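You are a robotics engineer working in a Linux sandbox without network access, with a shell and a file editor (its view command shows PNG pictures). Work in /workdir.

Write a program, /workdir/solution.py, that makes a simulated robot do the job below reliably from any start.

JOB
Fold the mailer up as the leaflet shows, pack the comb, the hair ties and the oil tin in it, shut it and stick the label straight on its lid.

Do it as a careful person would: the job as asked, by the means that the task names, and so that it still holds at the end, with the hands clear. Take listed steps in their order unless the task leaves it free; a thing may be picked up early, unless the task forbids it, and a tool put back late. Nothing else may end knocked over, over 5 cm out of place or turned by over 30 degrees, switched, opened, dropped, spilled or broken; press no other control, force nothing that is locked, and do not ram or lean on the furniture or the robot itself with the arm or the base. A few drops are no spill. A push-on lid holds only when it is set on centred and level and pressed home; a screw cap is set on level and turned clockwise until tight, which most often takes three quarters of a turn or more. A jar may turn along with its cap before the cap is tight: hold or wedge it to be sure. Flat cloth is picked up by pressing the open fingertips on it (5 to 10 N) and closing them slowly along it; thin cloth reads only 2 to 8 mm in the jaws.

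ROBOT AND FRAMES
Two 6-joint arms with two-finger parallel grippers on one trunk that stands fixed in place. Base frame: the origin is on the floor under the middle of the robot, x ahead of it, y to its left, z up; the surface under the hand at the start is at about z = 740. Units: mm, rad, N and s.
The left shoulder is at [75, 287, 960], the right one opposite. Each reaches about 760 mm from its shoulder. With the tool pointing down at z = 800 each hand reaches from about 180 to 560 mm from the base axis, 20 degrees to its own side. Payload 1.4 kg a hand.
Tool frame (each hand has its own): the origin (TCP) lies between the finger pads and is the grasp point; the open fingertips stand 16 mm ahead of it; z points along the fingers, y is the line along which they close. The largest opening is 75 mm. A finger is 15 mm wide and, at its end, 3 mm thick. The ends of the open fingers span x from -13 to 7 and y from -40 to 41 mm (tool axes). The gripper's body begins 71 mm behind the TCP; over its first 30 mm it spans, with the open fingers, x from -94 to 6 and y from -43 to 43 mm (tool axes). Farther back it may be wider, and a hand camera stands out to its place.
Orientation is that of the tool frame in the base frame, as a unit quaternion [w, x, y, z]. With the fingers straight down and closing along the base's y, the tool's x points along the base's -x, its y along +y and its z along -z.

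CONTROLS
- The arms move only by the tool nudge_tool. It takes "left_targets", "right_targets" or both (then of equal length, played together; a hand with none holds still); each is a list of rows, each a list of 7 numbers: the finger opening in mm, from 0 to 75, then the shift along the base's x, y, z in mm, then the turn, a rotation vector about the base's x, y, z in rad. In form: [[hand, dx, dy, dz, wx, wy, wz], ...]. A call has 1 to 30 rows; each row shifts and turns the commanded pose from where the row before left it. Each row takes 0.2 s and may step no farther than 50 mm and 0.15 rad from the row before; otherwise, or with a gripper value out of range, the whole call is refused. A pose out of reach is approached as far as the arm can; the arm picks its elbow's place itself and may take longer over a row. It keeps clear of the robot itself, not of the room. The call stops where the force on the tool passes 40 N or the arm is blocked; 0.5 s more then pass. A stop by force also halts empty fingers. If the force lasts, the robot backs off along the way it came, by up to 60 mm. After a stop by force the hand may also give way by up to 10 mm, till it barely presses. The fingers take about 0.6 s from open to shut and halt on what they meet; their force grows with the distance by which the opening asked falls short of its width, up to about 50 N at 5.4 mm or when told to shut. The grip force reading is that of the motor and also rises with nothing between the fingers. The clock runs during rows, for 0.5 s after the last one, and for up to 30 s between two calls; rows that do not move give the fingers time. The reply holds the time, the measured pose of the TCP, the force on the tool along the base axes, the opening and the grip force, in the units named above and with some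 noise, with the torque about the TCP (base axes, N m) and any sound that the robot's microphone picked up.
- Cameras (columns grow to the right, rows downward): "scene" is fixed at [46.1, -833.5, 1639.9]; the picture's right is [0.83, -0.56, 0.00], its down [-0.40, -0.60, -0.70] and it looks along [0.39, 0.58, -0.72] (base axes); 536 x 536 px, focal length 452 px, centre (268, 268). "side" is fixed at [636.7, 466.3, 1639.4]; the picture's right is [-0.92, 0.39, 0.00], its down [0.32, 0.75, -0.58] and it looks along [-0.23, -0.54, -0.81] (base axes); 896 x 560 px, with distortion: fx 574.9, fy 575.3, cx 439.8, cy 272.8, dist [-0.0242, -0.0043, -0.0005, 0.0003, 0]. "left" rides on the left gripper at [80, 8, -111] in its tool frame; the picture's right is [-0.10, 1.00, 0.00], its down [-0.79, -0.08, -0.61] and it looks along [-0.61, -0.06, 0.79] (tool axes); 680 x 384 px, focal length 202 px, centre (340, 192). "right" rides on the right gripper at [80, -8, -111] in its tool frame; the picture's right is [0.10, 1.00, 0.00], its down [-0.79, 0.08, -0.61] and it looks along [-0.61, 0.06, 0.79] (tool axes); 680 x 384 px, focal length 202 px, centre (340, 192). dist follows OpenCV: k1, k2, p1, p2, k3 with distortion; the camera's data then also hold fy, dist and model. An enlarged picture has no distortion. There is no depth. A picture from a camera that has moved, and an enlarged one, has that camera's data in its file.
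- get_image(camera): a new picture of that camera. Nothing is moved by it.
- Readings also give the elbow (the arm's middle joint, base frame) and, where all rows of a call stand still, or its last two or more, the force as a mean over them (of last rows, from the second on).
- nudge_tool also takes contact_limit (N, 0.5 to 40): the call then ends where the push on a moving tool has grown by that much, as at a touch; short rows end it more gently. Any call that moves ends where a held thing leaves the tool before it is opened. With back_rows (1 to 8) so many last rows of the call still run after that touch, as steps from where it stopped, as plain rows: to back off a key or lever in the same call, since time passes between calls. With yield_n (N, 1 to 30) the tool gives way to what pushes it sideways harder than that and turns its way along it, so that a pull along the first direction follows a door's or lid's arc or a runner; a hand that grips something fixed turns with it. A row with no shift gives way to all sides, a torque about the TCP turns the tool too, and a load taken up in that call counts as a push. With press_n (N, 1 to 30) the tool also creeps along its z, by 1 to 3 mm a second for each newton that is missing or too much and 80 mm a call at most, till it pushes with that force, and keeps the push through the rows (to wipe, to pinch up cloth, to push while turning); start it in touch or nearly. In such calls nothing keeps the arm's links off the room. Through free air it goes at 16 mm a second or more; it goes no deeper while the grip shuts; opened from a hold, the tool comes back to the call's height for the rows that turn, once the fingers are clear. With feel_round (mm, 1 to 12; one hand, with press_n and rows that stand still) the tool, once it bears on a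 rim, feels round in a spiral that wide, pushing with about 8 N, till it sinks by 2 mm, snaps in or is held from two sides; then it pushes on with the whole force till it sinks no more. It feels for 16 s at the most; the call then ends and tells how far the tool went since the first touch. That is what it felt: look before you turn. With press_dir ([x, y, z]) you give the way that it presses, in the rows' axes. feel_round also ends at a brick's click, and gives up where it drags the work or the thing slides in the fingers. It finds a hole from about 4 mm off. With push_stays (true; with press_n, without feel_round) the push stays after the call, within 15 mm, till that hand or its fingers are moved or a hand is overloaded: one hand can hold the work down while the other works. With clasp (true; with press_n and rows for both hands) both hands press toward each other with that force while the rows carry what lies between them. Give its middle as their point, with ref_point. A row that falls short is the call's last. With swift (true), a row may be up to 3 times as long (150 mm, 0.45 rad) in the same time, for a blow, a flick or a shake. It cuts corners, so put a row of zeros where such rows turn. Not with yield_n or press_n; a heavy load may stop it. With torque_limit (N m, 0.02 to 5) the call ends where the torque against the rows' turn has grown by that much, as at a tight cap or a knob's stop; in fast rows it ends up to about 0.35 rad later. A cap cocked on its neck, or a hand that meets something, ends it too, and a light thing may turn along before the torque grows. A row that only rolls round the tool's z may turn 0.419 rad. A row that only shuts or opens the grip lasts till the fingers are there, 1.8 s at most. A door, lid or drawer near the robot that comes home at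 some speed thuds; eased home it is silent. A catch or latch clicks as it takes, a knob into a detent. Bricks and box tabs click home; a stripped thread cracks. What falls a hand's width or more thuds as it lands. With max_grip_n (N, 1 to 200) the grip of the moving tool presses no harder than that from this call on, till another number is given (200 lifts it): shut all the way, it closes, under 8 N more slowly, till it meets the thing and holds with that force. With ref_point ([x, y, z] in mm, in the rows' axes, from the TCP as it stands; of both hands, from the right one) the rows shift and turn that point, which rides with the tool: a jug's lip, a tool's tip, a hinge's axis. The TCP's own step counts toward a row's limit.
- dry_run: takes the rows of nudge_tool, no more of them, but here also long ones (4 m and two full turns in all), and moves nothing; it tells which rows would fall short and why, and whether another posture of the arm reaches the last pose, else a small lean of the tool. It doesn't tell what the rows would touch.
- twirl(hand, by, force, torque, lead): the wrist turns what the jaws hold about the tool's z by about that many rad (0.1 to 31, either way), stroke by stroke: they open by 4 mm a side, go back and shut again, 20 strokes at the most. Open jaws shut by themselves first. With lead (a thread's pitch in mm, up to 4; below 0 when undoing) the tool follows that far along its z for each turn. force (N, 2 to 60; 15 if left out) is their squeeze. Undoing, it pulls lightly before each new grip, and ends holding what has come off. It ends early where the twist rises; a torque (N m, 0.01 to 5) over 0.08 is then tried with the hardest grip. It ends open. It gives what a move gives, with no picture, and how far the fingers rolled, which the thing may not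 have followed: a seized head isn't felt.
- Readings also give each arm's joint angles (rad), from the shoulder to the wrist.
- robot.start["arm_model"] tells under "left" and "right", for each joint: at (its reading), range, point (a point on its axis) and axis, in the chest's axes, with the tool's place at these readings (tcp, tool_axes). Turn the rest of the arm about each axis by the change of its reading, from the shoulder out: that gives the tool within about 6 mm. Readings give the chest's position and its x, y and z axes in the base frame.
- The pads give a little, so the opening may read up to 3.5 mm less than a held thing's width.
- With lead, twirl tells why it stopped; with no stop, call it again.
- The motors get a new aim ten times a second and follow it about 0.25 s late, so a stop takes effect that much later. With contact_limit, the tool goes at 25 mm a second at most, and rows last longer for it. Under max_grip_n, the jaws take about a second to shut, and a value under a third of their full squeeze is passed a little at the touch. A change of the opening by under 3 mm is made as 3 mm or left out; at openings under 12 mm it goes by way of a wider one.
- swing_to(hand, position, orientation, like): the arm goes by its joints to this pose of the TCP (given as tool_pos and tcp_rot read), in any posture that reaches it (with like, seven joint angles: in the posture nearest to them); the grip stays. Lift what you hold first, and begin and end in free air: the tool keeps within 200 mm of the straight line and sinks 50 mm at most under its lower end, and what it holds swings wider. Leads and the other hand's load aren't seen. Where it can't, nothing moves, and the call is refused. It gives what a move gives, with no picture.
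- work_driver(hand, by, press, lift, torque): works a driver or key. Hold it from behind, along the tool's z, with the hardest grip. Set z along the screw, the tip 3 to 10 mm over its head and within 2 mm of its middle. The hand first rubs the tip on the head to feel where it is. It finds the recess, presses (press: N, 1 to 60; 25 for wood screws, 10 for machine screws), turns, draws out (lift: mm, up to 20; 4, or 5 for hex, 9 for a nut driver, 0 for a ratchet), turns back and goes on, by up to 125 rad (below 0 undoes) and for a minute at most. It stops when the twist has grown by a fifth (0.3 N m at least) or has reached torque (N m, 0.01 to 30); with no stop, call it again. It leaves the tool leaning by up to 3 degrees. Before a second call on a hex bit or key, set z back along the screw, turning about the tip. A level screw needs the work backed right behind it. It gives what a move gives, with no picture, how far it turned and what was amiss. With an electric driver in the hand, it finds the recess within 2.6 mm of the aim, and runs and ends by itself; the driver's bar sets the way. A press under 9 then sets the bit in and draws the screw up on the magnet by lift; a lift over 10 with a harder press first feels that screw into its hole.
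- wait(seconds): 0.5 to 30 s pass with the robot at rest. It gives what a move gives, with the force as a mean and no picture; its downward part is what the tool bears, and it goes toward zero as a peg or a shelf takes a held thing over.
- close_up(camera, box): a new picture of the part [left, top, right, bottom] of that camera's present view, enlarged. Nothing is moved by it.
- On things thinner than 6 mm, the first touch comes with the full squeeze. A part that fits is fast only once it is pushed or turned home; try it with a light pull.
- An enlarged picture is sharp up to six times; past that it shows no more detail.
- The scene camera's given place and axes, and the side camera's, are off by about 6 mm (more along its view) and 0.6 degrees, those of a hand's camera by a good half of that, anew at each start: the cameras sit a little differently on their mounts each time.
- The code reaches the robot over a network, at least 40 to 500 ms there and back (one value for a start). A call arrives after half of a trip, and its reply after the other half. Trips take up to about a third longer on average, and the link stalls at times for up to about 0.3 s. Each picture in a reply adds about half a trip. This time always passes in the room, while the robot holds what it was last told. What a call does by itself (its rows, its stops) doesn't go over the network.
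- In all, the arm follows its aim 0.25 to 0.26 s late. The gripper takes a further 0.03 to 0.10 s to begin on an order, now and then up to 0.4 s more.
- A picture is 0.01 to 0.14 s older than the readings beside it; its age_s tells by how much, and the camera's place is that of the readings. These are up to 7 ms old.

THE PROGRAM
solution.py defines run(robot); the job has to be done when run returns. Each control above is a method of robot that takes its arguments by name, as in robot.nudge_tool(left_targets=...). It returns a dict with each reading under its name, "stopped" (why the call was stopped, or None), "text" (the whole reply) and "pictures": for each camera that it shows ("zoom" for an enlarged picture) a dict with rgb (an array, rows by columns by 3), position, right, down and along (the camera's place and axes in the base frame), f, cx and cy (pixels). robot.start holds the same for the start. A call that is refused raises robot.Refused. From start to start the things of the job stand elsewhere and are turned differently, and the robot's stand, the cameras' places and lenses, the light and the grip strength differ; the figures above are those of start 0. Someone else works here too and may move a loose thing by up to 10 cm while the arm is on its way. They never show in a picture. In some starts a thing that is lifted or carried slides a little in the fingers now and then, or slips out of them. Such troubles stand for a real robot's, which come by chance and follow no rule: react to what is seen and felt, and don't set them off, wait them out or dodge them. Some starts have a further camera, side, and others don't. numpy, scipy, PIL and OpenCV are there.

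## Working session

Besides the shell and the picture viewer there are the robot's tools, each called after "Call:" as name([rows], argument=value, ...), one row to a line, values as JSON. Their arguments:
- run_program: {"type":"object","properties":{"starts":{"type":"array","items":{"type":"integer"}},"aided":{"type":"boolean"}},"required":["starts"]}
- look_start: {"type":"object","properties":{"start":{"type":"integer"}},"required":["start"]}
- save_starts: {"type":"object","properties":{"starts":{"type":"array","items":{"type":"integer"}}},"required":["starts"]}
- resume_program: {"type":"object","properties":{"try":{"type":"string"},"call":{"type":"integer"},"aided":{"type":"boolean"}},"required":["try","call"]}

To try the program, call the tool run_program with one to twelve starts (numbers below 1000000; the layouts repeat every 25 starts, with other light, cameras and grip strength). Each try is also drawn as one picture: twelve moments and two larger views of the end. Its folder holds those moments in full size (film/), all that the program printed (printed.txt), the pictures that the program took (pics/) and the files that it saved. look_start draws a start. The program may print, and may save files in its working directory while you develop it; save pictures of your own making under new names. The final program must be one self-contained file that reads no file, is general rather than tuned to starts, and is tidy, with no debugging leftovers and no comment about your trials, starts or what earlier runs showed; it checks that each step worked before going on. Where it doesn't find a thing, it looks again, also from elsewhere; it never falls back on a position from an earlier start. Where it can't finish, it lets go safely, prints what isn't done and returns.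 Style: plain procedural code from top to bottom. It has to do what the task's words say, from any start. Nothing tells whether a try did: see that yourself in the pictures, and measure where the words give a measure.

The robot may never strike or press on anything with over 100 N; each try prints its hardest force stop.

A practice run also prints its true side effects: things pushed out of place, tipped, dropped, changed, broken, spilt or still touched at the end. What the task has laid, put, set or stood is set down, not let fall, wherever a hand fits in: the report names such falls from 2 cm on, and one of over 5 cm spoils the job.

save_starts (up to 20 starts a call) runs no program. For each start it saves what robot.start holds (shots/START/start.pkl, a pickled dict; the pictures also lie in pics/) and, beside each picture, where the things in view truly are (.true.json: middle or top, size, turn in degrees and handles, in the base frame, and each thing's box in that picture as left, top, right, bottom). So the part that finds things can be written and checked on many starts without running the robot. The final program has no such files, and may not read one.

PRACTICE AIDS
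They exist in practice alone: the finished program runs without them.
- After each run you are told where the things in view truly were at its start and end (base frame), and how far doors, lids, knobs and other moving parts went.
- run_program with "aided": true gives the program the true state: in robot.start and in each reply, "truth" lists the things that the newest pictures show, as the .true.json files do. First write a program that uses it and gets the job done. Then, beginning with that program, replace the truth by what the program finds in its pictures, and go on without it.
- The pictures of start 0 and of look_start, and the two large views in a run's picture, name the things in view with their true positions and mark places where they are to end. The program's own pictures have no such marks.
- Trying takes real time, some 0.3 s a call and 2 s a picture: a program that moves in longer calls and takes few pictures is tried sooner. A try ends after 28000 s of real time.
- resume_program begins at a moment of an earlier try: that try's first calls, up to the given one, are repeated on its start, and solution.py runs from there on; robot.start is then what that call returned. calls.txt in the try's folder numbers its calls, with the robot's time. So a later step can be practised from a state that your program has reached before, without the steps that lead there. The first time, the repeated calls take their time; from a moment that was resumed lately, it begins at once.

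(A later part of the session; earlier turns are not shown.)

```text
truly, at the start (base frame, mm): mailer middle [316.0, -50.0, 741.0], turned -116.0 degrees; comb middle [577.0, 112.0, 748.0], turned -125.0 degrees; mailer inside top [319.0, -51.0, 743.0], turned -116.0 degrees; hair ties middle [326.0, 265.0, 748.0], turned -70.0 degrees; oil tin middle [526.0, 315.0, 749.0], turned -68.0 degrees; label middle [344.0, -419.0, 815.0], turned -76.0 degrees; mailer right outer wall middle [258.0, -167.0, 741.0], turned to -0.0 degrees (shut 90.0, open 0.0); mailer right back ear middle [344.0, -198.0, 741.0], turned to 0.0 degrees (shut 90.0, open 0.0); mailer back wall middle [398.0, -90.0, 741.0], turned to -0.0 degrees (shut 90.0, open 0.0); mailer right wall top middle [243.0, -200.0, 741.0], turned to 0.0 degrees (shut 90.0, open 0.0); mailer right front ear middle [182.0, -119.0, 741.0], turned to -0.0 degrees (shut 90.0, open 0.0); mailer right inner wall middle [227.0, -231.0, 741.0], turned to 0.0 degrees (shut 90.0, open 0.0); mailer front wall middle [234.0, -10.0, 741.0], turned to 0.0 degrees (shut 90.0, open 0.0); mailer right lid wing middle [430.0, -229.0, 741.0], turned to 0.0 degrees (shut 90.0, open 0.0); mailer lid middle [479.0, -129.0, 741.0], turned to -0.0 degrees (shut 90.0, open 0.0); mailer left front ear middle [288.0, 99.0, 741.0], turned to -0.0 degrees (shut 90.0, open 0.0)
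truly, at the end (base frame, mm): mailer middle [301.0, 25.0, 741.0], turned -50.0 degrees; comb middle [329.0, 49.0, 751.0], turned 130.0 degrees; mailer inside top [304.0, 27.0, 743.0], turned -50.0 degrees; hair ties middle [307.0, -4.0, 751.0], turned -50.0 degrees; oil tin middle [259.0, 50.0, 752.0], turned -128.0 degrees; label middle [297.0, -323.0, 915.0], turned 21.0 degrees; label feeder middle [386.0, -408.0, 777.0], turned -76.0 degrees; mailer left lid wing middle [266.0, 107.0, 861.0], turned to 93.5 degrees (shut 90.0, open 0.0); mailer left back ear middle [265.0, 118.0, 773.0], turned to 89.5 degrees (shut 90.0, open 0.0); mailer left wall top middle [240.0, 97.0, 807.0], turned to 82.1 degrees (shut 90.0, open 0.0); mailer right front ear middle [338.0, -69.0, 773.0], turned to 89.5 degrees (shut 90.0, open 0.0); mailer right wall top middle [363.0, -48.0, 806.0], turned to 94.0 degrees (shut 90.0, open 0.0); mailer lid middle [340.0, 58.0, 863.0], turned to 7.6 degrees (shut 90.0, open 0.0); mailer right lid wing middle [377.0, -23.0, 861.0], turned to 94.6 degrees (shut 90.0, open 0.0); mailer left outer wall middle [238.0, 100.0, 774.0], turned to 89.6 degrees (shut 90.0, open 0.0); mailer tuck flap middle [312.0, 34.0, 914.0], turned to 93.0 degrees (shut 90.0, open 0.0)
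truly, parts that move: mailer right outer wall turns from 90 (shut) to 0 (open) degrees: -0 at the start, -0 to 90.4 on the way, 89.6 at the end; mailer right back ear turns from 90 (shut) to 0 (open) degrees: 0 at the start, -31.4 to 148.8 on the way, 89.5 at the end; mailer back wall turns from 90 (shut) to 0 (open) degrees: -0 at the start, -0.1 to 148.9 on the way, 90.3 at the end; mailer right wall top turns from 90 (shut) to 0 (open) degrees: 0 at the start, -0.2 to 99.8 on the way, 94 at the end; mailer right front ear turns from 90 (shut) to 0 (open) degrees: -0 at the start, -33.1 to 150.4 on the way, 89.5 at the end; mailer right inner wall turns from 90 (shut) to 0 (open) degrees: 0 at the start, 0 to 111.1 on the way, 85.4 at the end; mailer front wall turns from 90 (shut) to 0 (open) degrees: 0 at the start, 0 to 149.6 on the way, 89.7 at the end; mailer right lid wing turns from 90 (shut) to 0 (open) degrees: 0 at the start, 0 to 161 on the way, 94.6 at the end
Stopped: the label is not in the hand. Not done: laying the label, pressing the label down.

start 500: the program ran to its end; ended at 1446 s after 849 calls; force stops 0; side effects: none; picture: runs/092_start500/film.png
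truly, at the start (base frame, mm): mailer middle [277.0, -119.0, 741.0], turned -109.0 degrees; comb middle [609.0, -22.0, 748.0], turned -86.0 degrees; mailer inside top [281.0, -120.0, 743.0], turned -109.0 degrees; hair ties middle [272.0, 241.0, 748.0], turned -31.0 degrees; oil tin middle [508.0, 249.0, 749.0], turned 157.0 degrees; label middle [471.0, -350.0, 815.0], turned -115.0 degrees; mailer left inner wall middle [343.0, 72.0, 741.0], turned to 0.0 degrees (shut 90.0, open 0.0); mailer back wall middle [363.0, -149.0, 741.0], turned to -0.0 degrees (shut 90.0, open 0.0); mailer left wall top middle [332.0, 39.0, 741.0], turned to 0.0 degrees (shut 90.0, open 0.0); mailer right outer wall middle [234.0, -243.0, 741.0], turned to -0.0 degrees (shut 90.0, open 0.0); mailer right back ear middle [322.0, -263.0, 741.0], turned to 0.0 degrees (shut 90.0, open 0.0); mailer left outer wall middle [320.0, 5.0, 741.0], turned to -0.0 degrees (shut 90.0, open 0.0); mailer front wall middle [191.0, -89.0, 741.0], turned to 0.0 degrees (shut 90.0, open 0.0); mailer left front ear middle [231.0, 25.0, 741.0], turned to -0.0 degrees (shut 90.0, open 0.0); mailer right wall top middle [222.0, -277.0, 741.0], turned to 0.0 degrees (shut 90.0, open 0.0); mailer right front ear middle [152.0, -204.0, 741.0], turned to -0.0 degrees (shut 90.0, open 0.0)
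truly, at the end (base frame, mm): mailer middle [391.0, -35.0, 741.0], turned -59.0 degrees; comb middle [417.0, -6.0, 751.0], turned -59.0 degrees; mailer inside top [395.0, -33.0, 743.0], turned -59.0 degrees; hair ties middle [390.0, -62.0, 751.0], turned -59.0 degrees; oil tin middle [353.0, -3.0, 752.0], turned 94.0 degrees; label middle [400.0, -52.0, 806.0], turned -59.0 degrees; mailer right front ear middle [412.0, -134.0, 773.0], turned to 89.5 degrees (shut 90.0, open 0.0); mailer right wall top middle [440.0, -117.0, 806.0], turned to 94.2 degrees (shut 90.0, open 0.0); label feeder middle [510.0, -369.0, 777.0], turned -115.0 degrees; mailer front wall middle [340.0, -65.0, 774.0], turned to 89.4 degrees (shut 90.0, open 0.0); mailer right outer wall middle [442.0, -120.0, 774.0], turned to 89.6 degrees (shut 90.0, open 0.0); mailer right lid wing middle [436.0, -108.0, 780.0], turned to 93.8 degrees (shut 90.0, open 0.0); mailer tuck flap middle [343.0, -64.0, 773.0], turned to 88.2 degrees (shut 90.0, open 0.0); mailer right inner wall middle [438.0, -114.0, 774.0], turned to 85.1 degrees (shut 90.0, open 0.0); mailer left wall top middle [343.0, 47.0, 806.0], turned to 92.1 degrees (shut 90.0, open 0.0); mailer left back ear middle [371.0, 63.0, 772.0], turned to 89.5 degrees (shut 90.0, open 0.0)
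truly, parts that move: mailer left inner wall turns from 90 (shut) to 0 (open) degrees: 0 at the start, 0 to 110.1 on the way, 87.3 at the end; mailer back wall turns from 90 (shut) to 0 (open) degrees: -0 at the start, -0.1 to 144.7 on the way, 90.9 at the end; mailer left wall top turns from 90 (shut) to 0 (open) degrees: 0 at the start, 0 to 99 on the way, 92.1 at the end; mailer right outer wall turns from 90 (shut) to 0 (open) degrees: -0 at the start, -0.1 to 90.4 on the way, 89.6 at the end; mailer right back ear turns from 90 (shut) to 0 (open) degrees: 0 at the start, -19.8 to 146.7 on the way, 89.5 at the end; mailer left outer wall turns from 90 (shut) to 0 (open) degrees: -0 at the start, -0 to 90.4 on the way, 89.6 at the end; mailer front wall turns from 90 (shut) to 0 (open) degrees: 0 at the start, 0 to 148.8 on the way, 89.4 at the end; mailer left front ear turns from 90 (shut) to 0 (open) degrees: -0 at the start, -29.5 to 150.1 on the way, 89.5 at the end

start 507: the program ran to its end; ended at 1750 s after 881 calls; force stops 1, the hardest at 40 N; side effects: none; picture: runs/092_start507/film.png
truly, at the start (base frame, mm): mailer middle [293.0, 45.0, 741.0], turned -60.0 degrees; comb middle [662.0, 291.0, 748.0], turned -175.0 degrees; mailer inside top [296.0, 47.0, 743.0], turned -60.0 degrees; hair ties middle [491.0, 330.0, 748.0], turned 46.0 degrees; oil tin middle [620.0, 42.0, 749.0], turned -63.0 degrees; label middle [438.0, -253.0, 815.0], turned -118.0 degrees; mailer right outer wall middle [359.0, -68.0, 741.0], turned to -0.0 degrees (shut 90.0, open 0.0); mailer right front ear middle [276.0, -105.0, 741.0], turned to -0.0 degrees (shut 90.0, open 0.0); mailer right wall top middle [377.0, -99.0, 741.0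], turned to 0.0 degrees (shut 90.0, open 0.0); mailer right inner wall middle [394.0, -129.0, 741.0], turned to 0.0 degrees (shut 90.0, open 0.0); mailer left back ear middle [310.0, 196.0, 741.0], turned to 0.0 degrees (shut 90.0, open 0.0); mailer right back ear middle [432.0, -14.0, 741.0], turned to 0.0 degrees (shut 90.0, open 0.0); mailer left lid wing middle [394.0, 233.0, 741.0], turned to 0.0 degrees (shut 90.0, open 0.0); mailer front wall middle [214.0, -1.0, 741.0], turned to 0.0 degrees (shut 90.0, open 0.0); mailer left outer wall middle [227.0, 159.0, 741.0], turned to -0.0 degrees (shut 90.0, open 0.0); mailer left wall top middle [209.0, 190.0, 741.0], turned to 0.0 degrees (shut 90.0, open 0.0)
truly, at the end (base frame, mm): mailer middle [396.0, -31.0, 741.0], turned -55.0 degrees; comb middle [422.0, -3.0, 751.0], turned 124.0 degrees; mailer inside top [400.0, -29.0, 743.0], turned -55.0 degrees; hair ties middle [402.0, -62.0, 751.0], turned -56.0 degrees; oil tin middle [359.0, -2.0, 752.0], turned -120.0 degrees; label middle [405.0, -47.0, 806.0], turned -55.0 degrees; label feeder middle [476.0, -273.0, 777.0], turned -118.0 degrees; mailer right front ear middle [424.0, -128.0, 773.0], turned to 89.5 degrees (shut 90.0, open 0.0); mailer right wall top middle [451.0, -109.0, 806.0], turned to 94.4 degrees (shut 90.0, open 0.0); mailer front wall middle [348.0, -65.0, 774.0], turned to 89.2 degrees (shut 90.0, open 0.0); mailer tuck flap middle [350.0, -63.0, 773.0], turned to 88.5 degrees (shut 90.0, open 0.0); mailer right lid wing middle [445.0, -100.0, 780.0], turned to 95.0 degrees (shut 90.0, open 0.0); mailer right outer wall middle [453.0, -112.0, 774.0], turned to 89.6 degrees (shut 90.0, open 0.0); mailer right inner wall middle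 [449.0, -106.0, 774.0], turned to 85.0 degrees (shut 90.0, open 0.0); mailer left wall top middle [342.0, 47.0, 807.0], turned to 82.2 degrees (shut 90.0, open 0.0); mailer lid middle [397.0, -31.0, 804.0], turned to 91.1 degrees (shut 90.0, open 0.0)
truly, parts that move: mailer right outer wall turns from 90 (shut) to 0 (open) degrees: -0 at the start, -0 to 90.4 on the way, 89.6 at the end; mailer right front ear turns from 90 (shut) to 0 (open) degrees: -0 at the start, -27.8 to 148.4 on the way, 89.5 at the end; mailer right wall top turns from 90 (shut) to 0 (open) degrees: 0 at the start, -0.3 to 98.9 on the way, 94.4 at the end; mailer right inner wall turns from 90 (shut) to 0 (open) degrees: 0 at the start, 0 to 110.4 on the way, 85 at the end; mailer left back ear turns from 90 (shut) to 0 (open) degrees: 0 at the start, -22 to 149.3 on the way, 89.5 at the end; mailer right back ear turns from 90 (shut) to 0 (open) degrees: 0 at the start, -22 to 145 on the way, 89.5 at the end; mailer left lid wing turns from 90 (shut) to 0 (open) degrees: 0 at the start, -6.7 to 154.4 on the way, 90.8 at the end; mailer front wall turns from 90 (shut) to 0 (open) degrees: 0 at the start, 0 to 147.9 on the way, 89.2 at the end

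start 508: the program ran to its end; ended at 1409 s after 884 calls; force stops 0; side effects: none; picture: runs/092_start508/film.png
truly, at the start (base frame, mm): mailer middle [292.0, -73.0, 741.0], turned -53.0 degrees; comb middle [252.0, 272.0, 748.0], turned -11.0 degrees; mailer inside top [296.0, -70.0, 743.0], turned -53.0 degrees; hair ties middle [445.0, 343.0, 748.0], turned -72.0 degrees; oil tin middle [319.0, 370.0, 749.0], turned 65.0 degrees; label middle [487.0, -290.0, 815.0], turned -102.0 degrees; mailer back wall middle [366.0, -17.0, 741.0], turned to -0.0 degrees (shut 90.0, open 0.0); mailer right outer wall middle [371.0, -177.0, 741.0], turned to -0.0 degrees (shut 90.0, open 0.0); mailer front wall middle [220.0, -128.0, 741.0], turned to 0.0 degrees (shut 90.0, open 0.0); mailer right back ear middle [437.0, -115.0, 741.0], turned to 0.0 degrees (shut 90.0, open 0.0); mailer right wall top middle [393.0, -206.0, 741.0], turned to 0.0 degrees (shut 90.0, open 0.0); mailer right front ear middle [293.0, -224.0, 741.0], turned to -0.0 degrees (shut 90.0, open 0.0); mailer left outer wall middle [214.0, 32.0, 741.0], turned to -0.0 degrees (shut 90.0, open 0.0); mailer left back ear middle [291.0, 79.0, 741.0], turned to 0.0 degrees (shut 90.0, open 0.0); mailer lid middle [437.0, 37.0, 741.0], turned to -0.0 degrees (shut 90.0, open 0.0); mailer left lid wing middle [371.0, 126.0, 741.0], turned to 0.0 degrees (shut 90.0, open 0.0)
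truly, at the end (base frame, mm): mailer middle [389.0, -35.0, 741.0], turned -57.0 degrees; comb middle [418.0, -11.0, 751.0], turned -57.0 degrees; mailer inside top [393.0, -32.0, 743.0], turned -57.0 degrees; hair ties middle [393.0, -66.0, 751.0], turned -57.0 degrees; oil tin middle [351.0, -6.0, 752.0], turned -18.0 degrees; label middle [399.0, -51.0, 806.0], turned -58.0 degrees; mailer right front ear middle [414.0, -132.0, 773.0], turned to 89.5 degrees (shut 90.0, open 0.0); mailer right wall top middle [441.0, -114.0, 806.0], turned to 94.4 degrees (shut 90.0, open 0.0); mailer front wall middle [340.0, -67.0, 774.0], turned to 89.3 degrees (shut 90.0, open 0.0); mailer tuck flap middle [342.0, -65.0, 773.0], turned to 88.4 degrees (shut 90.0, open 0.0); mailer right outer wall middle [443.0, -117.0, 774.0], turned to 89.6 degrees (shut 90.0, open 0.0); mailer right lid wing middle [436.0, -105.0, 780.0], turned to 95.2 degrees (shut 90.0, open 0.0); mailer right inner wall middle [439.0, -111.0, 774.0], turned to 84.9 degrees (shut 90.0, open 0.0); label feeder middle [529.0, -299.0, 777.0], turned -103.0 degrees; mailer lid middle [390.0, -34.0, 804.0], turned to 91.2 degrees (shut 90.0, open 0.0); mailer left wall top middle [337.0, 45.0, 807.0], turned to 82.5 degrees (shut 90.0, open 0.0)
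truly, parts that move: mailer back wall turns from 90 (shut) to 0 (open) degrees: -0 at the start, -0.2 to 148 on the way, 91.1 at the end; mailer right outer wall turns from 90 (shut) to 0 (open) degrees: -0 at the start, -0 to 90.4 on the way, 89.6 at the end; mailer front wall turns from 90 (shut) to 0 (open) degrees: 0 at the start, 0 to 149.4 on the way, 89.3 at the end; mailer right back ear turns from 90 (shut) to 0 (open) degrees: 0 at the start, -28 to 145.9 on the way, 89.5 at the end; mailer right wall top turns from 90 (shut) to 0 (open) degrees: 0 at the start, -0.1 to 99.6 on the way, 94.4 at the end; mailer right front ear turns from 90 (shut) to 0 (open) degrees: -0 at the start, -32.3 to 151 on the way, 89.5 at the end; mailer left outer wall turns from 90 (shut) to 0 (open) degrees: -0 at the start, -0 to 90.4 on the way, 89.6 at the end; mailer left back ear turns from 90 (shut) to 0 (open) degrees: 0 at the start, -28 to 147.3 on the way, 89.5 at the end

start 509: the program ran to its end; ended at 1431 s after 950 calls; force stops 1, the hardest at 40 N; side effects: none; picture: runs/092_start509/film.png
truly, at the start (base frame, mm): mailer middle [404.0, -16.0, 741.0], turned 54.0 degrees; comb middle [534.0, 286.0, 748.0], turned 29.0 degrees; mailer inside top [401.0, -14.0, 743.0], turned 54.0 degrees; hair ties middle [685.0, 111.0, 748.0], turned -109.0 degrees; oil tin middle [349.0, 300.0, 749.0], turned -69.0 degrees; label middle [373.0, -297.0, 815.0], turned -101.0 degrees; mailer left outer wall middle [326.0, -121.0, 741.0], turned to -0.0 degrees (shut 90.0, open 0.0); mailer left wall top middle [305.0, -150.0, 741.0], turned to 0.0 degrees (shut 90.0, open 0.0); mailer left back ear middle [260.0, -60.0, 741.0], turned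 to 0.0 degrees (shut 90.0, open 0.0); mailer left inner wall middle [284.0, -179.0, 741.0], turned to 0.0 degrees (shut 90.0, open 0.0); mailer left front ear middle [405.0, -167.0, 741.0], turned to -0.0 degrees (shut 90.0, open 0.0); mailer back wall middle [331.0, 38.0, 741.0], turned to -0.0 degrees (shut 90.0, open 0.0); mailer right lid wing middle [324.0, 181.0, 741.0], turned to 0.0 degrees (shut 90.0, open 0.0); mailer left lid wing middle [192.0, 3.0, 741.0], turned to 0.0 degrees (shut 90.0, open 0.0); mailer front wall middle [478.0, -70.0, 741.0], turned to 0.0 degrees (shut 90.0, open 0.0); mailer right back ear middle [404.0, 135.0, 741.0], turned to 0.0 degrees (shut 90.0, open 0.0)
truly, at the end (base frame, mm): mailer middle [389.0, -37.0, 741.0], turned -56.0 degrees; comb middle [420.0, -17.0, 751.0], turned -56.0 degrees; mailer inside top [392.0, -35.0, 743.0], turned -56.0 degrees; hair ties middle [392.0, -68.0, 751.0], turned -56.0 degrees; oil tin middle [351.0, -9.0, 752.0], turned -137.0 degrees; label middle [395.0, -52.0, 806.0], turned -56.0 degrees; label feeder middle [415.0, -306.0, 777.0], turned -101.0 degrees; mailer right front ear middle [414.0, -134.0, 773.0], turned to 89.5 degrees (shut 90.0, open 0.0); mailer right wall top middle [442.0, -116.0, 806.0], turned to 93.7 degrees (shut 90.0, open 0.0); mailer front wall middle [340.0, -70.0, 774.0], turned to 89.4 degrees (shut 90.0, open 0.0); mailer tuck flap middle [342.0, -68.0, 773.0], turned to 88.3 degrees (shut 90.0, open 0.0); mailer right outer wall middle [444.0, -119.0, 774.0], turned to 89.6 degrees (shut 90.0, open 0.0); mailer right lid wing middle [437.0, -107.0, 780.0], turned to 93.7 degrees (shut 90.0, open 0.0); mailer right inner wall middle [440.0, -113.0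, 774.0], turned to 85.7 degrees (shut 90.0, open 0.0); mailer left wall top middle [336.0, 42.0, 807.0], turned to 86.1 degrees (shut 90.0, open 0.0); mailer lid middle [389.0, -37.0, 804.0], turned to 91.3 degrees (shut 90.0, open 0.0)
truly, parts that move: mailer left outer wall turns from 90 (shut) to 0 (open) degrees: -0 at the start, -0 to 90.4 on the way, 89.6 at the end; mailer left wall top turns from 90 (shut) to 0 (open) degrees: 0 at the start, 0 to 99.8 on the way, 86.1 at the end; mailer left back ear turns from 90 (shut) to 0 (open) degrees: 0 at the start, -24.8 to 145.9 on the way, 89.5 at the end; mailer left inner wall turns from 90 (shut) to 0 (open) degrees: 0 at the start, 0 to 111.7 on the way, 93.3 at the end; mailer left front ear turns from 90 (shut) to 0 (open) degrees: -0 at the start, -29 to 152.6 on the way, 89.5 at the end; mailer back wall turns from 90 (shut) to 0 (open) degrees: -0 at the start, -0.2 to 146.5 on the way, 91 at the end; mailer right lid wing turns from 90 (shut) to 0 (open) degrees: 0 at the start, 0 to 158.2 on the way, 93.7 at the end; mailer left lid wing turns from 90 (shut) to 0 (open) degrees: 0 at the start, -5 to 159.6 on the way, 94.4 at the end

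start 510: the program ran to its end; ended at 1480 s after 855 calls; force stops 2, the hardest at 40 N; side effects: none; picture: runs/092_start510/film.png
truly, at the start (base frame, mm): mailer middle [402.0, -47.0, 741.0], turned -71.0 degrees; comb middle [423.0, 330.0, 748.0], turned 163.0 degrees; mailer inside top [406.0, -46.0, 743.0], turned -71.0 degrees; hair ties middle [624.0, 222.0, 748.0], turned -2.0 degrees; oil tin middle [471.0, 206.0, 749.0], turned 54.0 degrees; label middle [477.0, -351.0, 815.0], turned -95.0 degrees; mailer front wall middle [315.0, -76.0, 741.0], turned to 0.0 degrees (shut 90.0, open 0.0); mailer right front ear middle [355.0, -191.0, 741.0], turned to -0.0 degrees (shut 90.0, open 0.0); mailer right outer wall middle [444.0, -171.0, 741.0], turned to -0.0 degrees (shut 90.0, open 0.0); mailer left front ear middle [278.0, 39.0, 741.0], turned to -0.0 degrees (shut 90.0, open 0.0); mailer right wall top middle [455.0, -205.0, 741.0], turned to 0.0 degrees (shut 90.0, open 0.0); mailer left inner wall middle [337.0, 145.0, 741.0], turned to 0.0 degrees (shut 90.0, open 0.0); mailer left wall top middle [348.0, 111.0, 741.0], turned to 0.0 degrees (shut 90.0, open 0.0); mailer left outer wall middle [360.0, 77.0, 741.0], turned to -0.0 degrees (shut 90.0, open 0.0); mailer right inner wall middle [466.0, -238.0, 741.0], turned to 0.0 degrees (shut 90.0, open 0.0); mailer back wall middle [489.0, -18.0, 741.0], turned to -0.0 degrees (shut 90.0, open 0.0)
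truly, at the end (base frame, mm): mailer middle [381.0, -34.0, 741.0], turned -56.0 degrees; comb middle [408.0, -10.0, 751.0], turned 124.0 degrees; mailer inside top [384.0, -31.0, 743.0], turned -56.0 degrees; hair ties middle [385.0, -70.0, 751.0], turned -55.0 degrees; oil tin middle [340.0, -4.0, 752.0], turned -3.0 degrees; label middle [390.0, -52.0, 806.0], turned -56.0 degrees; mailer right front ear middle [407.0, -131.0, 773.0], turned to 89.5 degrees (shut 90.0, open 0.0); mailer right wall top middle [435.0, -112.0, 806.0], turned to 93.6 degrees (shut 90.0, open 0.0); mailer front wall middle [332.0, -67.0, 774.0], turned to 89.3 degrees (shut 90.0, open 0.0); mailer tuck flap middle [334.0, -65.0, 773.0], turned to 88.4 degrees (shut 90.0, open 0.0); mailer right outer wall middle [436.0, -115.0, 774.0], turned to 89.6 degrees (shut 90.0, open 0.0); mailer right lid wing middle [430.0, -103.0, 780.0], turned to 94.2 degrees (shut 90.0, open 0.0); mailer right inner wall middle [432.0, -109.0, 774.0], turned to 85.7 degrees (shut 90.0, open 0.0); label feeder middle [520.0, -355.0, 777.0], turned -96.0 degrees; mailer left wall top middle [327.0, 45.0, 806.0], turned to 93.2 degrees (shut 90.0, open 0.0); mailer lid middle [381.0, -33.0, 804.0], turned to 91.2 degrees (shut 90.0, open 0.0)
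truly, parts that move: mailer front wall turns from 90 (shut) to 0 (open) degrees: 0 at the start, 0 to 149 on the way, 89.3 at the end; mailer right front ear turns from 90 (shut) to 0 (open) degrees: -0 at the start, -30.4 to 150.5 on the way, 89.5 at the end; mailer right outer wall turns from 90 (shut) to 0 (open) degrees: -0 at the start, -0 to 90.4 on the way, 89.6 at the end; mailer left front ear turns from 90 (shut) to 0 (open) degrees: -0 at the start, -30.4 to 154.3 on the way, 89.5 at the end; mailer right wall top turns from 90 (shut) to 0 (open) degrees: 0 at the start, -0.4 to 99.6 on the way, 93.6 at the end; mailer left inner wall turns from 90 (shut) to 0 (open) degrees: 0 at the start, 0 to 107 on the way, 85.9 at the end; mailer left wall top turns from 90 (shut) to 0 (open) degrees: 0 at the start, -0.1 to 99.7 on the way, 93.2 at the end; mailer left outer wall turns from 90 (shut) to 0 (open) degrees: -0 at the start, -0 to 90.4 on the way, 89.6 at the end

start 512: the program ran to its end; ended at 1458 s after 874 calls; force stops 0; side effects: none; picture: runs/092_start512/film.png
truly, at the start (base frame, mm): mailer middle [279.0, 59.0, 741.0], turned -102.0 degrees; comb middle [674.0, 303.0, 748.0], turned 72.0 degrees; mailer inside top [283.0, 58.0, 743.0], turned -102.0 degrees; hair ties middle [432.0, 342.0, 748.0], turned -11.0 degrees; oil tin middle [653.0, 105.0, 749.0], turned 38.0 degrees; label middle [524.0, -231.0, 815.0], turned -83.0 degrees; mailer left wall top middle [312.0, 222.0, 741.0], turned to 0.0 degrees (shut 90.0, open 0.0); mailer left inner wall middle [319.0, 257.0, 741.0], turned to 0.0 degrees (shut 90.0, open 0.0); mailer left outer wall middle [305.0, 187.0, 741.0], turned to -0.0 degrees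 (shut 90.0, open 0.0); mailer left back ear middle [391.0, 160.0, 741.0], turned to 0.0 degrees (shut 90.0, open 0.0); mailer left front ear middle [215.0, 196.0, 741.0], turned to -0.0 degrees (shut 90.0, open 0.0); mailer right outer wall middle [253.0, -69.0, 741.0], turned to -0.0 degrees (shut 90.0, open 0.0); mailer right wall top middle [246.0, -105.0, 741.0], turned to 0.0 degrees (shut 90.0, open 0.0); mailer right back ear middle [343.0, -78.0, 741.0], turned to 0.0 degrees (shut 90.0, open 0.0); mailer right inner wall middle [239.0, -139.0, 741.0], turned to 0.0 degrees (shut 90.0, open 0.0); mailer right front ear middle [166.0, -42.0, 741.0], turned to -0.0 degrees (shut 90.0, open 0.0)
truly, at the end (base frame, mm): mailer middle [397.0, -43.0, 741.0], turned -57.0 degrees; comb middle [429.0, -27.0, 751.0], turned -58.0 degrees; mailer inside top [400.0, -40.0, 743.0], turned -57.0 degrees; hair ties middle [400.0, -75.0, 751.0], turned -58.0 degrees; oil tin middle [361.0, -17.0, 752.0], turned -12.0 degrees; label middle [404.0, -60.0, 806.0], turned -58.0 degrees; mailer right front ear middle [421.0, -140.0, 773.0], turned to 89.5 degrees (shut 90.0, open 0.0); mailer right wall top middle [449.0, -122.0, 806.0], turned to 93.1 degrees (shut 90.0, open 0.0); mailer front wall middle [347.0, -75.0, 774.0], turned to 89.3 degrees (shut 90.0, open 0.0); mailer tuck flap middle [349.0, -73.0, 773.0], turned to 88.4 degrees (shut 90.0, open 0.0); mailer right outer wall middle [450.0, -125.0, 774.0], turned to 89.6 degrees (shut 90.0, open 0.0); mailer right lid wing middle [444.0, -114.0, 780.0], turned to 94.0 degrees (shut 90.0, open 0.0); mailer right inner wall middle [446.0, -119.0, 774.0], turned to 86.3 degrees (shut 90.0, open 0.0); mailer left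 wall top middle [345.0, 37.0, 806.0], turned to 92.3 degrees (shut 90.0, open 0.0); mailer lid middle [397.0, -42.0, 804.0], turned to 91.2 degrees (shut 90.0, open 0.0); mailer left back ear middle [372.0, 55.0, 772.0], turned to 89.5 degrees (shut 90.0, open 0.0)
truly, parts that move: mailer left wall top turns from 90 (shut) to 0 (open) degrees: 0 at the start, 0 to 99.4 on the way, 92.3 at the end; mailer left inner wall turns from 90 (shut) to 0 (open) degrees: 0 at the start, 0 to 108.3 on the way, 87.1 at the end; mailer left outer wall turns from 90 (shut) to 0 (open) degrees: -0 at the start, -0 to 90.4 on the way, 89.6 at the end; mailer left back ear turns from 90 (shut) to 0 (open) degrees: 0 at the start, -28.9 to 146.8 on the way, 89.5 at the end; mailer left front ear turns from 90 (shut) to 0 (open) degrees: -0 at the start, -29.9 to 152.6 on the way, 89.5 at the end; mailer right outer wall turns from 90 (shut) to 0 (open) degrees: -0 at the start, -0 to 90.4 on the way, 89.6 at the end; mailer right wall top turns from 90 (shut) to 0 (open) degrees: 0 at the start, -0.3 to 99.6 on the way, 93.1 at the end; mailer right back ear turns from 90 (shut) to 0 (open) degrees: 0 at the start, -28.9 to 144.7 on the way, 89.5 at the end

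start 513: the program ran to its end; ended at 1447 s after 848 calls; force stops 2, the hardest at 40 N; side effects: kit ties was dropped, not set down; hair ties was let fall 17 cm into its place; picture: runs/092_start513/film.png
truly, at the start (base frame, mm): mailer middle [308.0, 137.0, 741.0], turned -122.0 degrees; comb middle [667.0, 275.0, 748.0], turned -27.0 degrees; mailer inside top [311.0, 135.0, 743.0], turned -122.0 degrees; hair ties middle [625.0, 391.0, 748.0], turned 176.0 degrees; oil tin middle [351.0, 429.0, 749.0], turned -60.0 degrees; label middle [506.0, -213.0, 815.0], turned -126.0 degrees; mailer right outer wall middle [237.0, 26.0, 741.0], turned to -0.0 degrees (shut 90.0, open 0.0); mailer right wall top middle [218.0, -4.0, 741.0], turned to 0.0 degrees (shut 90.0, open 0.0); mailer right back ear middle [319.0, -14.0, 741.0], turned to 0.0 degrees (shut 90.0, open 0.0); mailer left wall top middle [397.0, 278.0, 741.0], turned to 0.0 degrees (shut 90.0, open 0.0); mailer left front ear middle [297.0, 288.0, 741.0], turned to -0.0 degrees (shut 90.0, open 0.0); mailer left inner wall middle [416.0, 307.0, 741.0], turned to 0.0 degrees (shut 90.0, open 0.0); mailer right inner wall middle [199.0, -34.0, 741.0], turned to 0.0 degrees (shut 90.0, open 0.0); mailer left outer wall middle [378.0, 247.0, 741.0], turned to -0.0 degrees (shut 90.0, open 0.0); mailer right front ear middle [166.0, 83.0, 741.0], turned to -0.0 degrees (shut 90.0, open 0.0); mailer right lid wing middle [401.0, -55.0, 741.0], turned to 0.0 degrees (shut 90.0, open 0.0)
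truly, at the end (base frame, mm): mailer middle [381.0, -85.0, 741.0], turned -61.0 degrees; comb middle [410.0, -69.0, 751.0], turned -60.0 degrees; mailer inside top [384.0, -83.0, 743.0], turned -61.0 degrees; hair ties middle [371.0, -135.0, 751.0], turned 119.0 degrees; oil tin middle [342.0, -60.0, 752.0], turned -156.0 degrees; label middle [506.0, -213.0, 815.0], turned -126.0 degrees; mailer right wall top middle [427.0, -168.0, 806.0], turned to 91.7 degrees (shut 90.0, open 0.0); mailer tuck flap middle [332.0, -112.0, 789.0], turned to 95.2 degrees (shut 90.0, open 0.0); mailer right lid wing middle [421.0, -160.0, 788.0], turned to 94.4 degrees (shut 90.0, open 0.0); mailer front wall middle [329.0, -114.0, 774.0], turned to 89.3 degrees (shut 90.0, open 0.0); mailer right outer wall middle [429.0, -171.0, 774.0], turned to 89.6 degrees (shut 90.0, open 0.0); mailer right inner wall middle [425.0, -165.0, 774.0], turned to 87.6 degrees (shut 90.0, open 0.0); mailer lid middle [382.0, -84.0, 812.0], turned to 83.6 degrees (shut 90.0, open 0.0); mailer right back ear middle [455.0, -152.0, 772.0], turned to 89.5 degrees (shut 90.0, open 0.0); label feeder middle [540.0, -238.0, 777.0], turned -126.0 degrees; mailer left front ear middle [306.0, -18.0, 773.0], turned to 89.5 degrees (shut 90.0, open 0.0)
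truly, parts that move: mailer right outer wall turns from 90 (shut) to 0 (open) degrees: -0 at the start, -0 to 90.4 on the way, 89.6 at the end; mailer right wall top turns from 90 (shut) to 0 (open) degrees: 0 at the start, -0.4 to 99.6 on the way, 91.7 at the end; mailer right back ear turns from 90 (shut) to 0 (open) degrees: 0 at the start, -29.1 to 145.8 on the way, 89.5 at the end; mailer left wall top turns from 90 (shut) to 0 (open) degrees: 0 at the start, 0 to 99.6 on the way, 92.4 at the end; mailer left front ear turns from 90 (shut) to 0 (open) degrees: -0 at the start, -33.4 to 150.2 on the way, 89.5 at the end; mailer left inner wall turns from 90 (shut) to 0 (open) degrees: 0 at the start, 0 to 101 on the way, 86.9 at the end; mailer right inner wall turns from 90 (shut) to 0 (open) degrees: 0 at the start, 0 to 104.1 on the way, 87.6 at the end; mailer left outer wall turns from 90 (shut) to 0 (open) degrees: -0 at the start, -0 to 90.4 on the way, 89.6 at the end
Stopped: the lid will not stay shut. Not done: shutting the lid, laying the label, pressing the label down.

start 523: the program ran to its end; ended at 1390 s after 869 calls; force stops 0; side effects: none; picture: runs/092_start523/film.png
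truly, at the start (base frame, mm): mailer middle [361.0, 25.0, 741.0], turned -91.0 degrees; comb middle [789.0, 334.0, 748.0], turned -163.0 degrees; mailer inside top [365.0, 25.0, 743.0], turned -91.0 degrees; hair ties middle [533.0, 404.0, 748.0], turned -148.0 degrees; oil tin middle [710.0, 163.0, 749.0], turned 39.0 degrees; label middle [629.0, -253.0, 815.0], turned -55.0 degrees; mailer right front ear middle [268.0, -94.0, 741.0], turned to -0.0 degrees (shut 90.0, open 0.0); mailer front wall middle [270.0, 27.0, 741.0], turned to -0.0 degrees (shut 90.0, open 0.0); mailer right outer wall middle [358.0, -106.0, 741.0], turned to -0.0 degrees (shut 90.0, open 0.0); mailer right wall top middle [358.0, -142.0, 741.0], turned to 0.0 degrees (shut 90.0, open 0.0); mailer right inner wall middle [357.0, -177.0, 741.0], turned to 0.0 degrees (shut 90.0, open 0.0); mailer left inner wall middle [365.0, 227.0, 741.0], turned to 0.0 degrees (shut 90.0, open 0.0); mailer left wall top middle [365.0, 192.0, 741.0], turned to 0.0 degrees (shut 90.0, open 0.0); mailer left outer wall middle [364.0, 156.0, 741.0], turned to -0.0 degrees (shut 90.0, open 0.0); mailer left front ear middle [274.0, 148.0, 741.0], turned to -0.0 degrees (shut 90.0, open 0.0); mailer right back ear middle [449.0, -98.0, 741.0], turned to 0.0 degrees (shut 90.0, open 0.0)
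truly, at the end (base frame, mm): mailer middle [392.0, -31.0, 741.0], turned -55.0 degrees; comb middle [415.0, -1.0, 751.0], turned 125.0 degrees; mailer inside top [395.0, -29.0, 743.0], turned -55.0 degrees; hair ties middle [394.0, -61.0, 751.0], turned 125.0 degrees; oil tin middle [354.0, -5.0, 752.0], turned -13.0 degrees; label middle [400.0, -49.0, 806.0], turned -56.0 degrees; mailer right front ear middle [419.0, -128.0, 773.0], turned to 89.5 degrees (shut 90.0, open 0.0); mailer right wall top middle [447.0, -109.0, 806.0], turned to 94.0 degrees (shut 90.0, open 0.0); mailer front wall middle [343.0, -65.0, 774.0], turned to 89.3 degrees (shut 90.0, open 0.0); mailer tuck flap middle [346.0, -64.0, 773.0], turned to 88.4 degrees (shut 90.0, open 0.0); mailer right lid wing middle [442.0, -101.0, 780.0], turned to 93.9 degrees (shut 90.0, open 0.0); mailer right outer wall middle [448.0, -112.0, 774.0], turned to 89.6 degrees (shut 90.0, open 0.0); mailer right inner wall middle [444.0, -106.0, 774.0], turned to 85.4 degrees (shut 90.0, open 0.0); mailer left wall top middle [337.0, 47.0, 806.0], turned to 92.6 degrees (shut 90.0, open 0.0); mailer lid middle [392.0, -31.0, 804.0], turned to 91.2 degrees (shut 90.0, open 0.0); mailer left back ear middle [364.0, 65.0, 772.0], turned to 89.5 degrees (shut 90.0, open 0.0)
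truly, parts that move: mailer right front ear turns from 90 (shut) to 0 (open) degrees: -0 at the start, -29.6 to 149.2 on the way, 89.5 at the end; mailer front wall turns from 90 (shut) to 0 (open) degrees: -0 at the start, -0 to 148.8 on the way, 89.3 at the end; mailer right outer wall turns from 90 (shut) to 0 (open) degrees: -0 at the start, -0 to 90.4 on the way, 89.6 at the end; mailer right wall top turns from 90 (shut) to 0 (open) degrees: 0 at the start, -0.4 to 99.3 on the way, 94 at the end; mailer right inner wall turns from 90 (shut) to 0 (open) degrees: 0 at the start, 0 to 106.3 on the way, 85.4 at the end; mailer left inner wall turns from 90 (shut) to 0 (open) degrees: 0 at the start, 0 to 104.4 on the way, 86.8 at the end; mailer left wall top turns from 90 (shut) to 0 (open) degrees: 0 at the start, -0.1 to 99.7 on the way, 92.6 at the end; mailer left outer wall turns from 90 (shut) to 0 (open) degrees: -0 at the start, -0 to 90.4 on the way, 89.6 at the end
```

```bash
cd /workdir; python3 tools/log.py 092_start521 'shutting the lid' | cut -c1-220 | head -60; python3 tools/log.py 092_start513 'packing' 'the wings' | cut -c1-220 | head -50
```

```text
== 092_start521
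745/1229 MARK shutting the lid cpu 45 22:24:00
751/1239 LOOK65 scrilesi r8 n763 s0.84 b1.0 mv [-1 1 0] err [-1 1 -1] top+ 90(0)/81 inner+ 90(0)/98
753/1244 wall r [58 -60 41] e [0 0 -1] F [1 1 5] w 2.7 o [-2 -1 -1] B [1 0 0] bw=89 fw=90 riw=98 rlw=96 rwt=81
755/1250 dragged r [59 -63 40] e [1 -2 -2] F [1 0 2] w 2.7 o [-2 1 -1] B [1 -3 -1] bw=89 fw=90 riw=98 rlw=96 rwt=81
763/1258 LOOK66 scrilesi r8 n808 s0.78 b0.9 mv [1 -3 0] err [0 0 0] top+ 90(0)/81 inner+ 90(0)/98 wing+ 97(3)/77
765/1264 anchor r [91 -19 60] e [0 -5 -8] F [2 1 21] w 0.0 o [-2 2 0] B [0 0 0] bw=90 fw=90 rlw=77
769/1264 LOOK67 scrilesi r8 n816 s0.80 b1.0 mv [0 0 0] err [0 -1 0] flap -1(0)/-1 wing+ 97(3)/77
772/1273 pinch l [-57 60 214] e [-2 0 -3] F [-2 0 3] w 2.1 o [1 -4 -8] B [0 1 0] fw=90 llw=94 rlw=77
774/1286 held l [-61 23 182] e [-6 -3 -1] F [-2 -1 3] w 2.1 o [1 -5 -8] B [0 1 0] fw=90 llw=94 lid=3 rlw=77 tf=83
777/1291 off l [-85 -3 232] e [2 -2 -1] F [1 0 -1] w 30.0 o [1 -5 -8] B [1 2 0] fw=90 llw=94 rlw=77 tf=48
781/1291 LOOK68 scrilesi r8 n950 s0.84 b0.8 mv [1 1 -1] err [1 -1 0] flap 48(0)/48 wing+ 96(3)/77
785/1291 LOOK69 scrilesi r8 n953 s0.84 b0.8 mv [0 0 0] err [1 -1 0] wing+ 96(3)/77
787/1301 at l [-6 55 191] e [-1 -2 1] F [3 3 1] w 62.1 o [1 -5 -8] B [-1 1 0] fw=90 llw=94 rlw=77 tf=48
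791/1313 bent l [-6 12 136] e [-1 21 5] F [0 -1 4] w 44.7 o [1 -5 -8] B [-1 1 0] llw=94 lwt=82 lid=19 rlw=77 tf=131
793/1321 STOPPED stopped in row 10 (left hand): the held thing left the tool; the commanded pose is now the
794/1322 shut 52 114 l [-6 14 133] e [-1 37 22] F [-1 5 6] w 42.9 o [0 -4 -7] B [-2 -1 1] llw=94 lwt=82 lid=21 rlw=77 tf=147
795/1324 STOPPED stopped in row 8 (left hand): the held thing left the tool; the commanded pose is now the 
796/1326 shut 63 114 l [-9 16 135] e [-4 47 42] F [-1 5 10] w 39.6 o [-3 -10 -12] B [-4 -7 4] fw=90 llw=94 lid=22 rlw=75 rwt=95 tf=162
797/1328 shut 72 112 l [-10 18 136] e [-5 53 58] F [-3 7 14] w 40.2 o [-3 -11 -12] B [-4 -9 5] fw=90 llw=94 lid=22 riw=85 rlw=74 rwt=96 tf=170
798/1332 shut 76 102 l [2 -4 120] e [7 41 40] F [-6 5 10] w 49.5 o [-3 -12 -12] B [-5 -14 8] fw=90 llw=94 lid=22 riw=85 rlw=74 rwt=96 tf=130
799/1334 shut 82 95 l [6 -10 108] e [11 45 37] F [-6 3 12] w 65.4 o [-4 -11 -12] B [-5 -14 8] bw=91 llw=94 lid=22 riw=85 rlw=74 rwt=95 tf=100
802/1349 home l [15 -22 97] e [20 36 44] F [-1 6 25] w 74.4 o [1 -1 -3] B [6 -33 0] bw=91 llw=94 lid=22 riw=84 rlw=72 rwt=96 tf=106
810/1364 LOOK70 scrilesi r8 n75 s0.08 b1.8 mv [-6 -10 2] err [-2 61 4] lid 77(1)/11 flap 90(3)/99 wing+ 94(3)/77
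814/1364 LOOK71 scrilesi r55 n707 s0.59 b1.1 mv [-5 -72 -2] err [0 -1 0] lid 90(0)/11 flap 90(3)/99 wing+ 94(3)/77
814/1364 MARK laying the label cpu 52 22:28:07
818/1364 FOUND label [326.1 -430. ] -78 mis 0.8 err [0 1 0] pic 386
818/1364 peel (130, 48)
822/1379 pinch label r [309 -218 87] e [3 5 12] F [0 -1 1] w 0.0 o [2 -6 -3] B [0 1 0] llw=94 lwt=82 rlw=77 rwt=95
833/1389 LOOK72 scrilesi r8 n201 s0.20 b1.5 mv [-19 2 -1] err [34 0 0] lid 90(0)/10 flap 90(3)/98
837/1389 LOOK73 scrilesi r55 n548 s0.55 b1.1 mv [-53 2 0] err [1 0 0] lid 90(0)/10 flap 90(3)/98
847/1404 SEELABEL [[80.1, -8.9, 27.8, 58.4], [101.3, -13.4, 20.7, 57.4]]
847/1404 LABEL seen [82 -2 -100] 80 [801.0, 894.0] fw=90 llw=94 lid=8 rlw=114 tf=97
847/1404 EDGES {'scene': [0.03, -6.78], 'right': [0.01, -3.74], 'left': [0.01, 3.29], 'side': [0.01, 8.35]}
853/1408 SEELABEL [[53.6, -0.6, 20.2, 58.9], [61.9, 0.8, 22.9, 58.5]]
853/1408 LABEL seen [87 -13 -98] 60 [816.0, 885.0] fw=90 llw=94 lid=8 rlw=100 tf=97
853/1408 EDGES {'scene': [0.05, -13.69], 'right': [0.01, 1.26], 'left': [0.04, 5.4], 'side': [0.01, -14.68]}
862/1417 SEELABEL [[64.1, -7.1, 21.2, 59.6], [76.9, -18.0, 16.2, 62.2]]
862/1417 LABEL seen [86 -15 -90] 56 [825.0, 896.0] fw=90 llw=94 lid=8 rlw=94 tf=97
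862/1417 EDGES {'scene': [0.05, -6.73], 'right': [0.01, 0.49], 'left': [0.04, 5.93], 'side': [0.01, -10.03]}
870/1424 SEELABEL [[84.8, -16.6, 13.2, 60.3], [85.1, -16.5, 13.2, 60.3]]
870/1424 LABEL seen [83 -13 -88] 57 [822.0, 896.0] fw=90 llw=94 lid=8 rlw=94 tf=93
870/1424 EDGES {'scene': [0.04, -8.91], 'right': [0.01, -0.99], 'left': [0.04, 6.23], 'side': [0.01, 6.83]}
879/1432 SEELABEL [[84.5, -18.7, 14.9, 59.4], [85.4, -18.7, 14.9, 59.4]]
879/1432 LABEL seen [84 -13 -91] 58 [822.0, 897.0] fw=90 llw=94 lid=8 rlw=95 tf=93
879/1432 EDGES {'scene': [0.04, -4.14], 'right': [0.01, 2.91], 'left': [0.05, 6.17], 'side': [0.01, -1.14]}
879/1432 FAILED lay_label the label is not in the hand ['lay_label', 'insist']
891/1450 LOOK74 scrilesi r30 n635 s0.64 b1.0 mv [-35 14 6] err [1 0 0] lid 90(0)/8 top- 90(0)/82
909/1461 RESYNC 9.4
919/1463 FAILED lay_label the label is not to be seen ['lay_label', 'peel', 'find_feeder', 'find']
== 092_start513
521/873 MARK packing cpu 30 22:13:56
526/877 LOOK48 scrilesi r8 n893 s0.85 b0.9 mv [0 0 0] err [-1 1 0] top+ 90(0)/83 inner+ 90(0)/96
528/882 wall r [60 -62 38] e [2 -2 -4] F [2 -1 3] w 2.5 o [0 0 -1] B [2 -2 -1] bw=89 fw=89 riw=96 rwt=83
530/888 dragged r [59 -64 39] e [1 -4 -3] F [0 0 3] w 2.5 o [0 0 0] B [0 -5 0] bw=89 fw=89 riw=96 rwt=83
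538/896 LOOK49 scrilesi r8 n926 s0.82 b0.9 mv [1 -4 0] err [0 1 0] 
543/901 FOUND comb [555.6 455.4] 10 mis 1.9 err [-1 5 0] pic 275
549/915 got comb l [-133 444 9] e [0 -1 2] F [0 0 0] w 39.0 o [0 -3 -2] B [0 -1 0] fw=89 riw=96 rwt=83
556/924 LOOK50 scrilesi r8 n772 s0.83 b0.9 mv [0 0 0] err [0 1 0] top+ 90(0)/83
558/930 set l [-1 2 10] e [-3 -1 0] F [-1 -1 8] w 39.0 o [-1 -4 -2] B [0 -1 0] bw=89 fw=89 riw=96
563/941 pushed l [0 18 7] e [-2 -2 -4] F [0 1 2] w 0.0 o [-1 -4 -2] B [-1 3 0] bw=89 fw=89 riw=96
566/945 PACKED comb 74.32109
566/945 IN comb [1 37 0] 751.0 0
572/954 FOUND hair ties [346.2 455.3] 10 mis 1.1 err [3 -2 -179] pic 284
578/967 got hair ties l [-288 303 7] e [0 -1 0] F [0 1 0] w 47.0 o [-2 -5 -3] B [-1 3 0] fw=89 rwt=83
580/977 STOPPED stopped in row 30 (left hand): the held thing left the tool; the commanded pose is now the
586/980 LOOK51 scrilesi r8 n788 s0.83 b0.9 mv [0 4 0] err [1 1 0] top+ 90(0)/83 inner+ 90(0)/96
587/980 PACKED hair ties 78.81326
587/980 IN hair ties [39 -32 179] 751.0 0
592/989 FOUND oil tin [433.5 457.5] 23 mis 0.5 err [-1 -2 96] pic 293
597/1001 got oil tin l [-226 362 9] e [1 1 2] F [0 0 1] w 51.5 o [2 2 1] B [-1 -1 0] bw=89 fw=89 riw=96 rwt=83
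605/1015 set l [-43 -15 11] e [-3 -1 1] F [0 -1 7] w 51.5 o [2 3 1] B [-1 -1 0] bw=89 fw=89 riw=96
609/1021 PACKED oil tin 77.815414
609/1021 IN oil tin [-42 -16 -95] 752.0 0
```

```bash
cd /workdir && grep -H "STOPPED\|FAILED\|EDGE \|RESYNC\|route\|IK short" runs/092*/out.txt | sed 's/runs.092_start//; s/.out.txt//' | cut -c1-170
```

```text
500:48/85 EDGE -1.5 [ 191.4 -113.1  740. ] 8.8
500:278/410 RESYNC 8.6
500:743/1274 STOPPED stopped in row 9 (left hand): the held thing left the tool; the commanded pose is now the 
500:745/1279 STOPPED stopped in row 8 (left hand): the held thing left the tool; the commanded pose is now the 
507:48/99 EDGE 60.0 [220.3 -67.6 740. ] 6.1
507:214/364 STOPPED stopped in row 26 (left hand): the force on the tool passed its limit at 40 N (the reading
508:48/80 EDGE 0.0 [196.5 -74.5 740. ] 11.7
508:769/1245 STOPPED stopped in row 8 (left hand): the held thing left the tool; the commanded pose is now the 
508:770/1246 STOPPED stopped in row 1 (left hand): the held thing left the tool; the commanded pose is now the 
508:773/1255 STOPPED stopped in row 10 (left hand): the held thing left the tool; the commanded pose is now the
509:48/78 EDGE 0.0 [195.2 -11.5 740. ] 16.4
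509:295/334 STOPPED stopped in row 28 (left hand): the force on the tool passed its limit at 40 N (the reading
509:330/392 RESYNC 8.4
509:670/966 RESYNC 9.8
510:48/87 EDGE 0.0 [200.2 -46.9 740. ] 26.6
510:196/274 STOPPED stopped in row 3 (left hand): the force on the tool passed its limit at 40 N (the readings
510:225/323 STOPPED stopped in row 3 (left hand): the force on the tool passed its limit at 40 N (the readings
510:263/396 RESYNC 9.0
511:46/80 EDGE 43.5 [327.5  58.2 740. ] 18.5
511:170/206 STOPPED stopped in row 3 (left hand): the force on the tool passed its limit at 40 N (the readings
511:214/287 IK short left 7.6 [372.9 117.9 767.8] [ 10.7  74.8  59.6  86.3  36.2 -48.1]
511:712/1154 STOPPED stopped in row 10 (left hand): the held thing left the tool; the commanded pose is now the
511:716/1162 STOPPED stopped in row 4 (left hand): the held thing left the tool; the commanded pose is now the 
511:734/1202 RESYNC 9.4
512:48/83 EDGE 1.5 [188.6  63.8 740. ] 5.5
513:48/87 EDGE 0.0 [201.7 140.3 740. ] 17.2
513:80/117 STOPPED stopped in row 1 (left hand): the held thing left the tool; the commanded pose is now the 
513:201/267 STOPPED stopped in row 3 (left hand): the force on the tool passed its limit at 40 N (the readings
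513:580/977 STOPPED stopped in row 30 (left hand): the held thing left the tool; the commanded pose is now the
513:737/1282 STOPPED stopped in row 7 (left hand): the held thing left the tool; the commanded pose is now the 
513:771/1362 FAILED shut the lid will not stay shut ['shut']
513:804/1399 STOPPED stopped in row 1 (right hand): the force on the tool passed its limit at 40 N (the reading
513:840/1431 FAILED shut the front wall cannot be gripped ['shut', 'bring', 'take_wall']
521:48/84 EDGE -1.5 [192.5 -57.5 740. ] 12.5
521:81/113 STOPPED stopped in row 1 (left hand): the held thing left the tool; the commanded pose is now the 
521:399/598 RESYNC 8.0
521:793/1321 STOPPED stopped in row 10 (left hand): the held thing left the tool; the commanded pose is now the
521:795/1324 STOPPED stopped in row 8 (left hand): the held thing left the tool; the commanded pose is now the 
521:879/1432 FAILED lay_label the label is not in the hand ['lay_label', 'insist']
521:909/1461 RESYNC 9.4
521:919/1463 FAILED lay_label the label is not to be seen ['lay_label', 'peel', 'find_feeder', 'find']
523:48/79 EDGE 0.0 [262.4  23.9 740. ] 26.6
523:307/428 STOPPED stopped in row 9 (right hand): the arm was blocked; the commanded pose is now the measured
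523:308/430 STOPPED stopped in row 4 (right hand): the arm was blocked; the commanded pose is now the measured
523:309/432 STOPPED stopped in row 4 (right hand): the arm was blocked; the commanded pose is now the measured
523:325/460 RESYNC 10.6
536:46/84 EDGE 43.5 [329.9  61.6 740. ] 18.0
536:204/284 STOPPED stopped in row 2 (left hand): the force on the tool passed its limit at 40 N (the readings
536:248/372 IK short left 7.5 [376.1 123.3 767.8] [  9.7  74.6  59.7  86.3  36.3 -47.9]
536:803/1399 RESYNC 9.2
586:46/85 EDGE 43.5 [327.8  58.  740. ] 18.5
586:189/256 STOPPED stopped in row 3 (left hand): the force on the tool passed its limit at 40 N (the readings
586:233/344 IK short left 8.0 [372.9 117.9 767.8] [ 10.6  74.7  59.7  86.3  36.3 -47.9]
586:271/411 STOPPED stopped in row 9 (right hand): the arm was blocked; the commanded pose is now the measured
586:288/443 RESYNC 9.5
586:727/1276 STOPPED stopped in row 6 (left hand): the held thing left the tool; the commanded pose is now the 
586:746/1320 RESYNC 10.3
```

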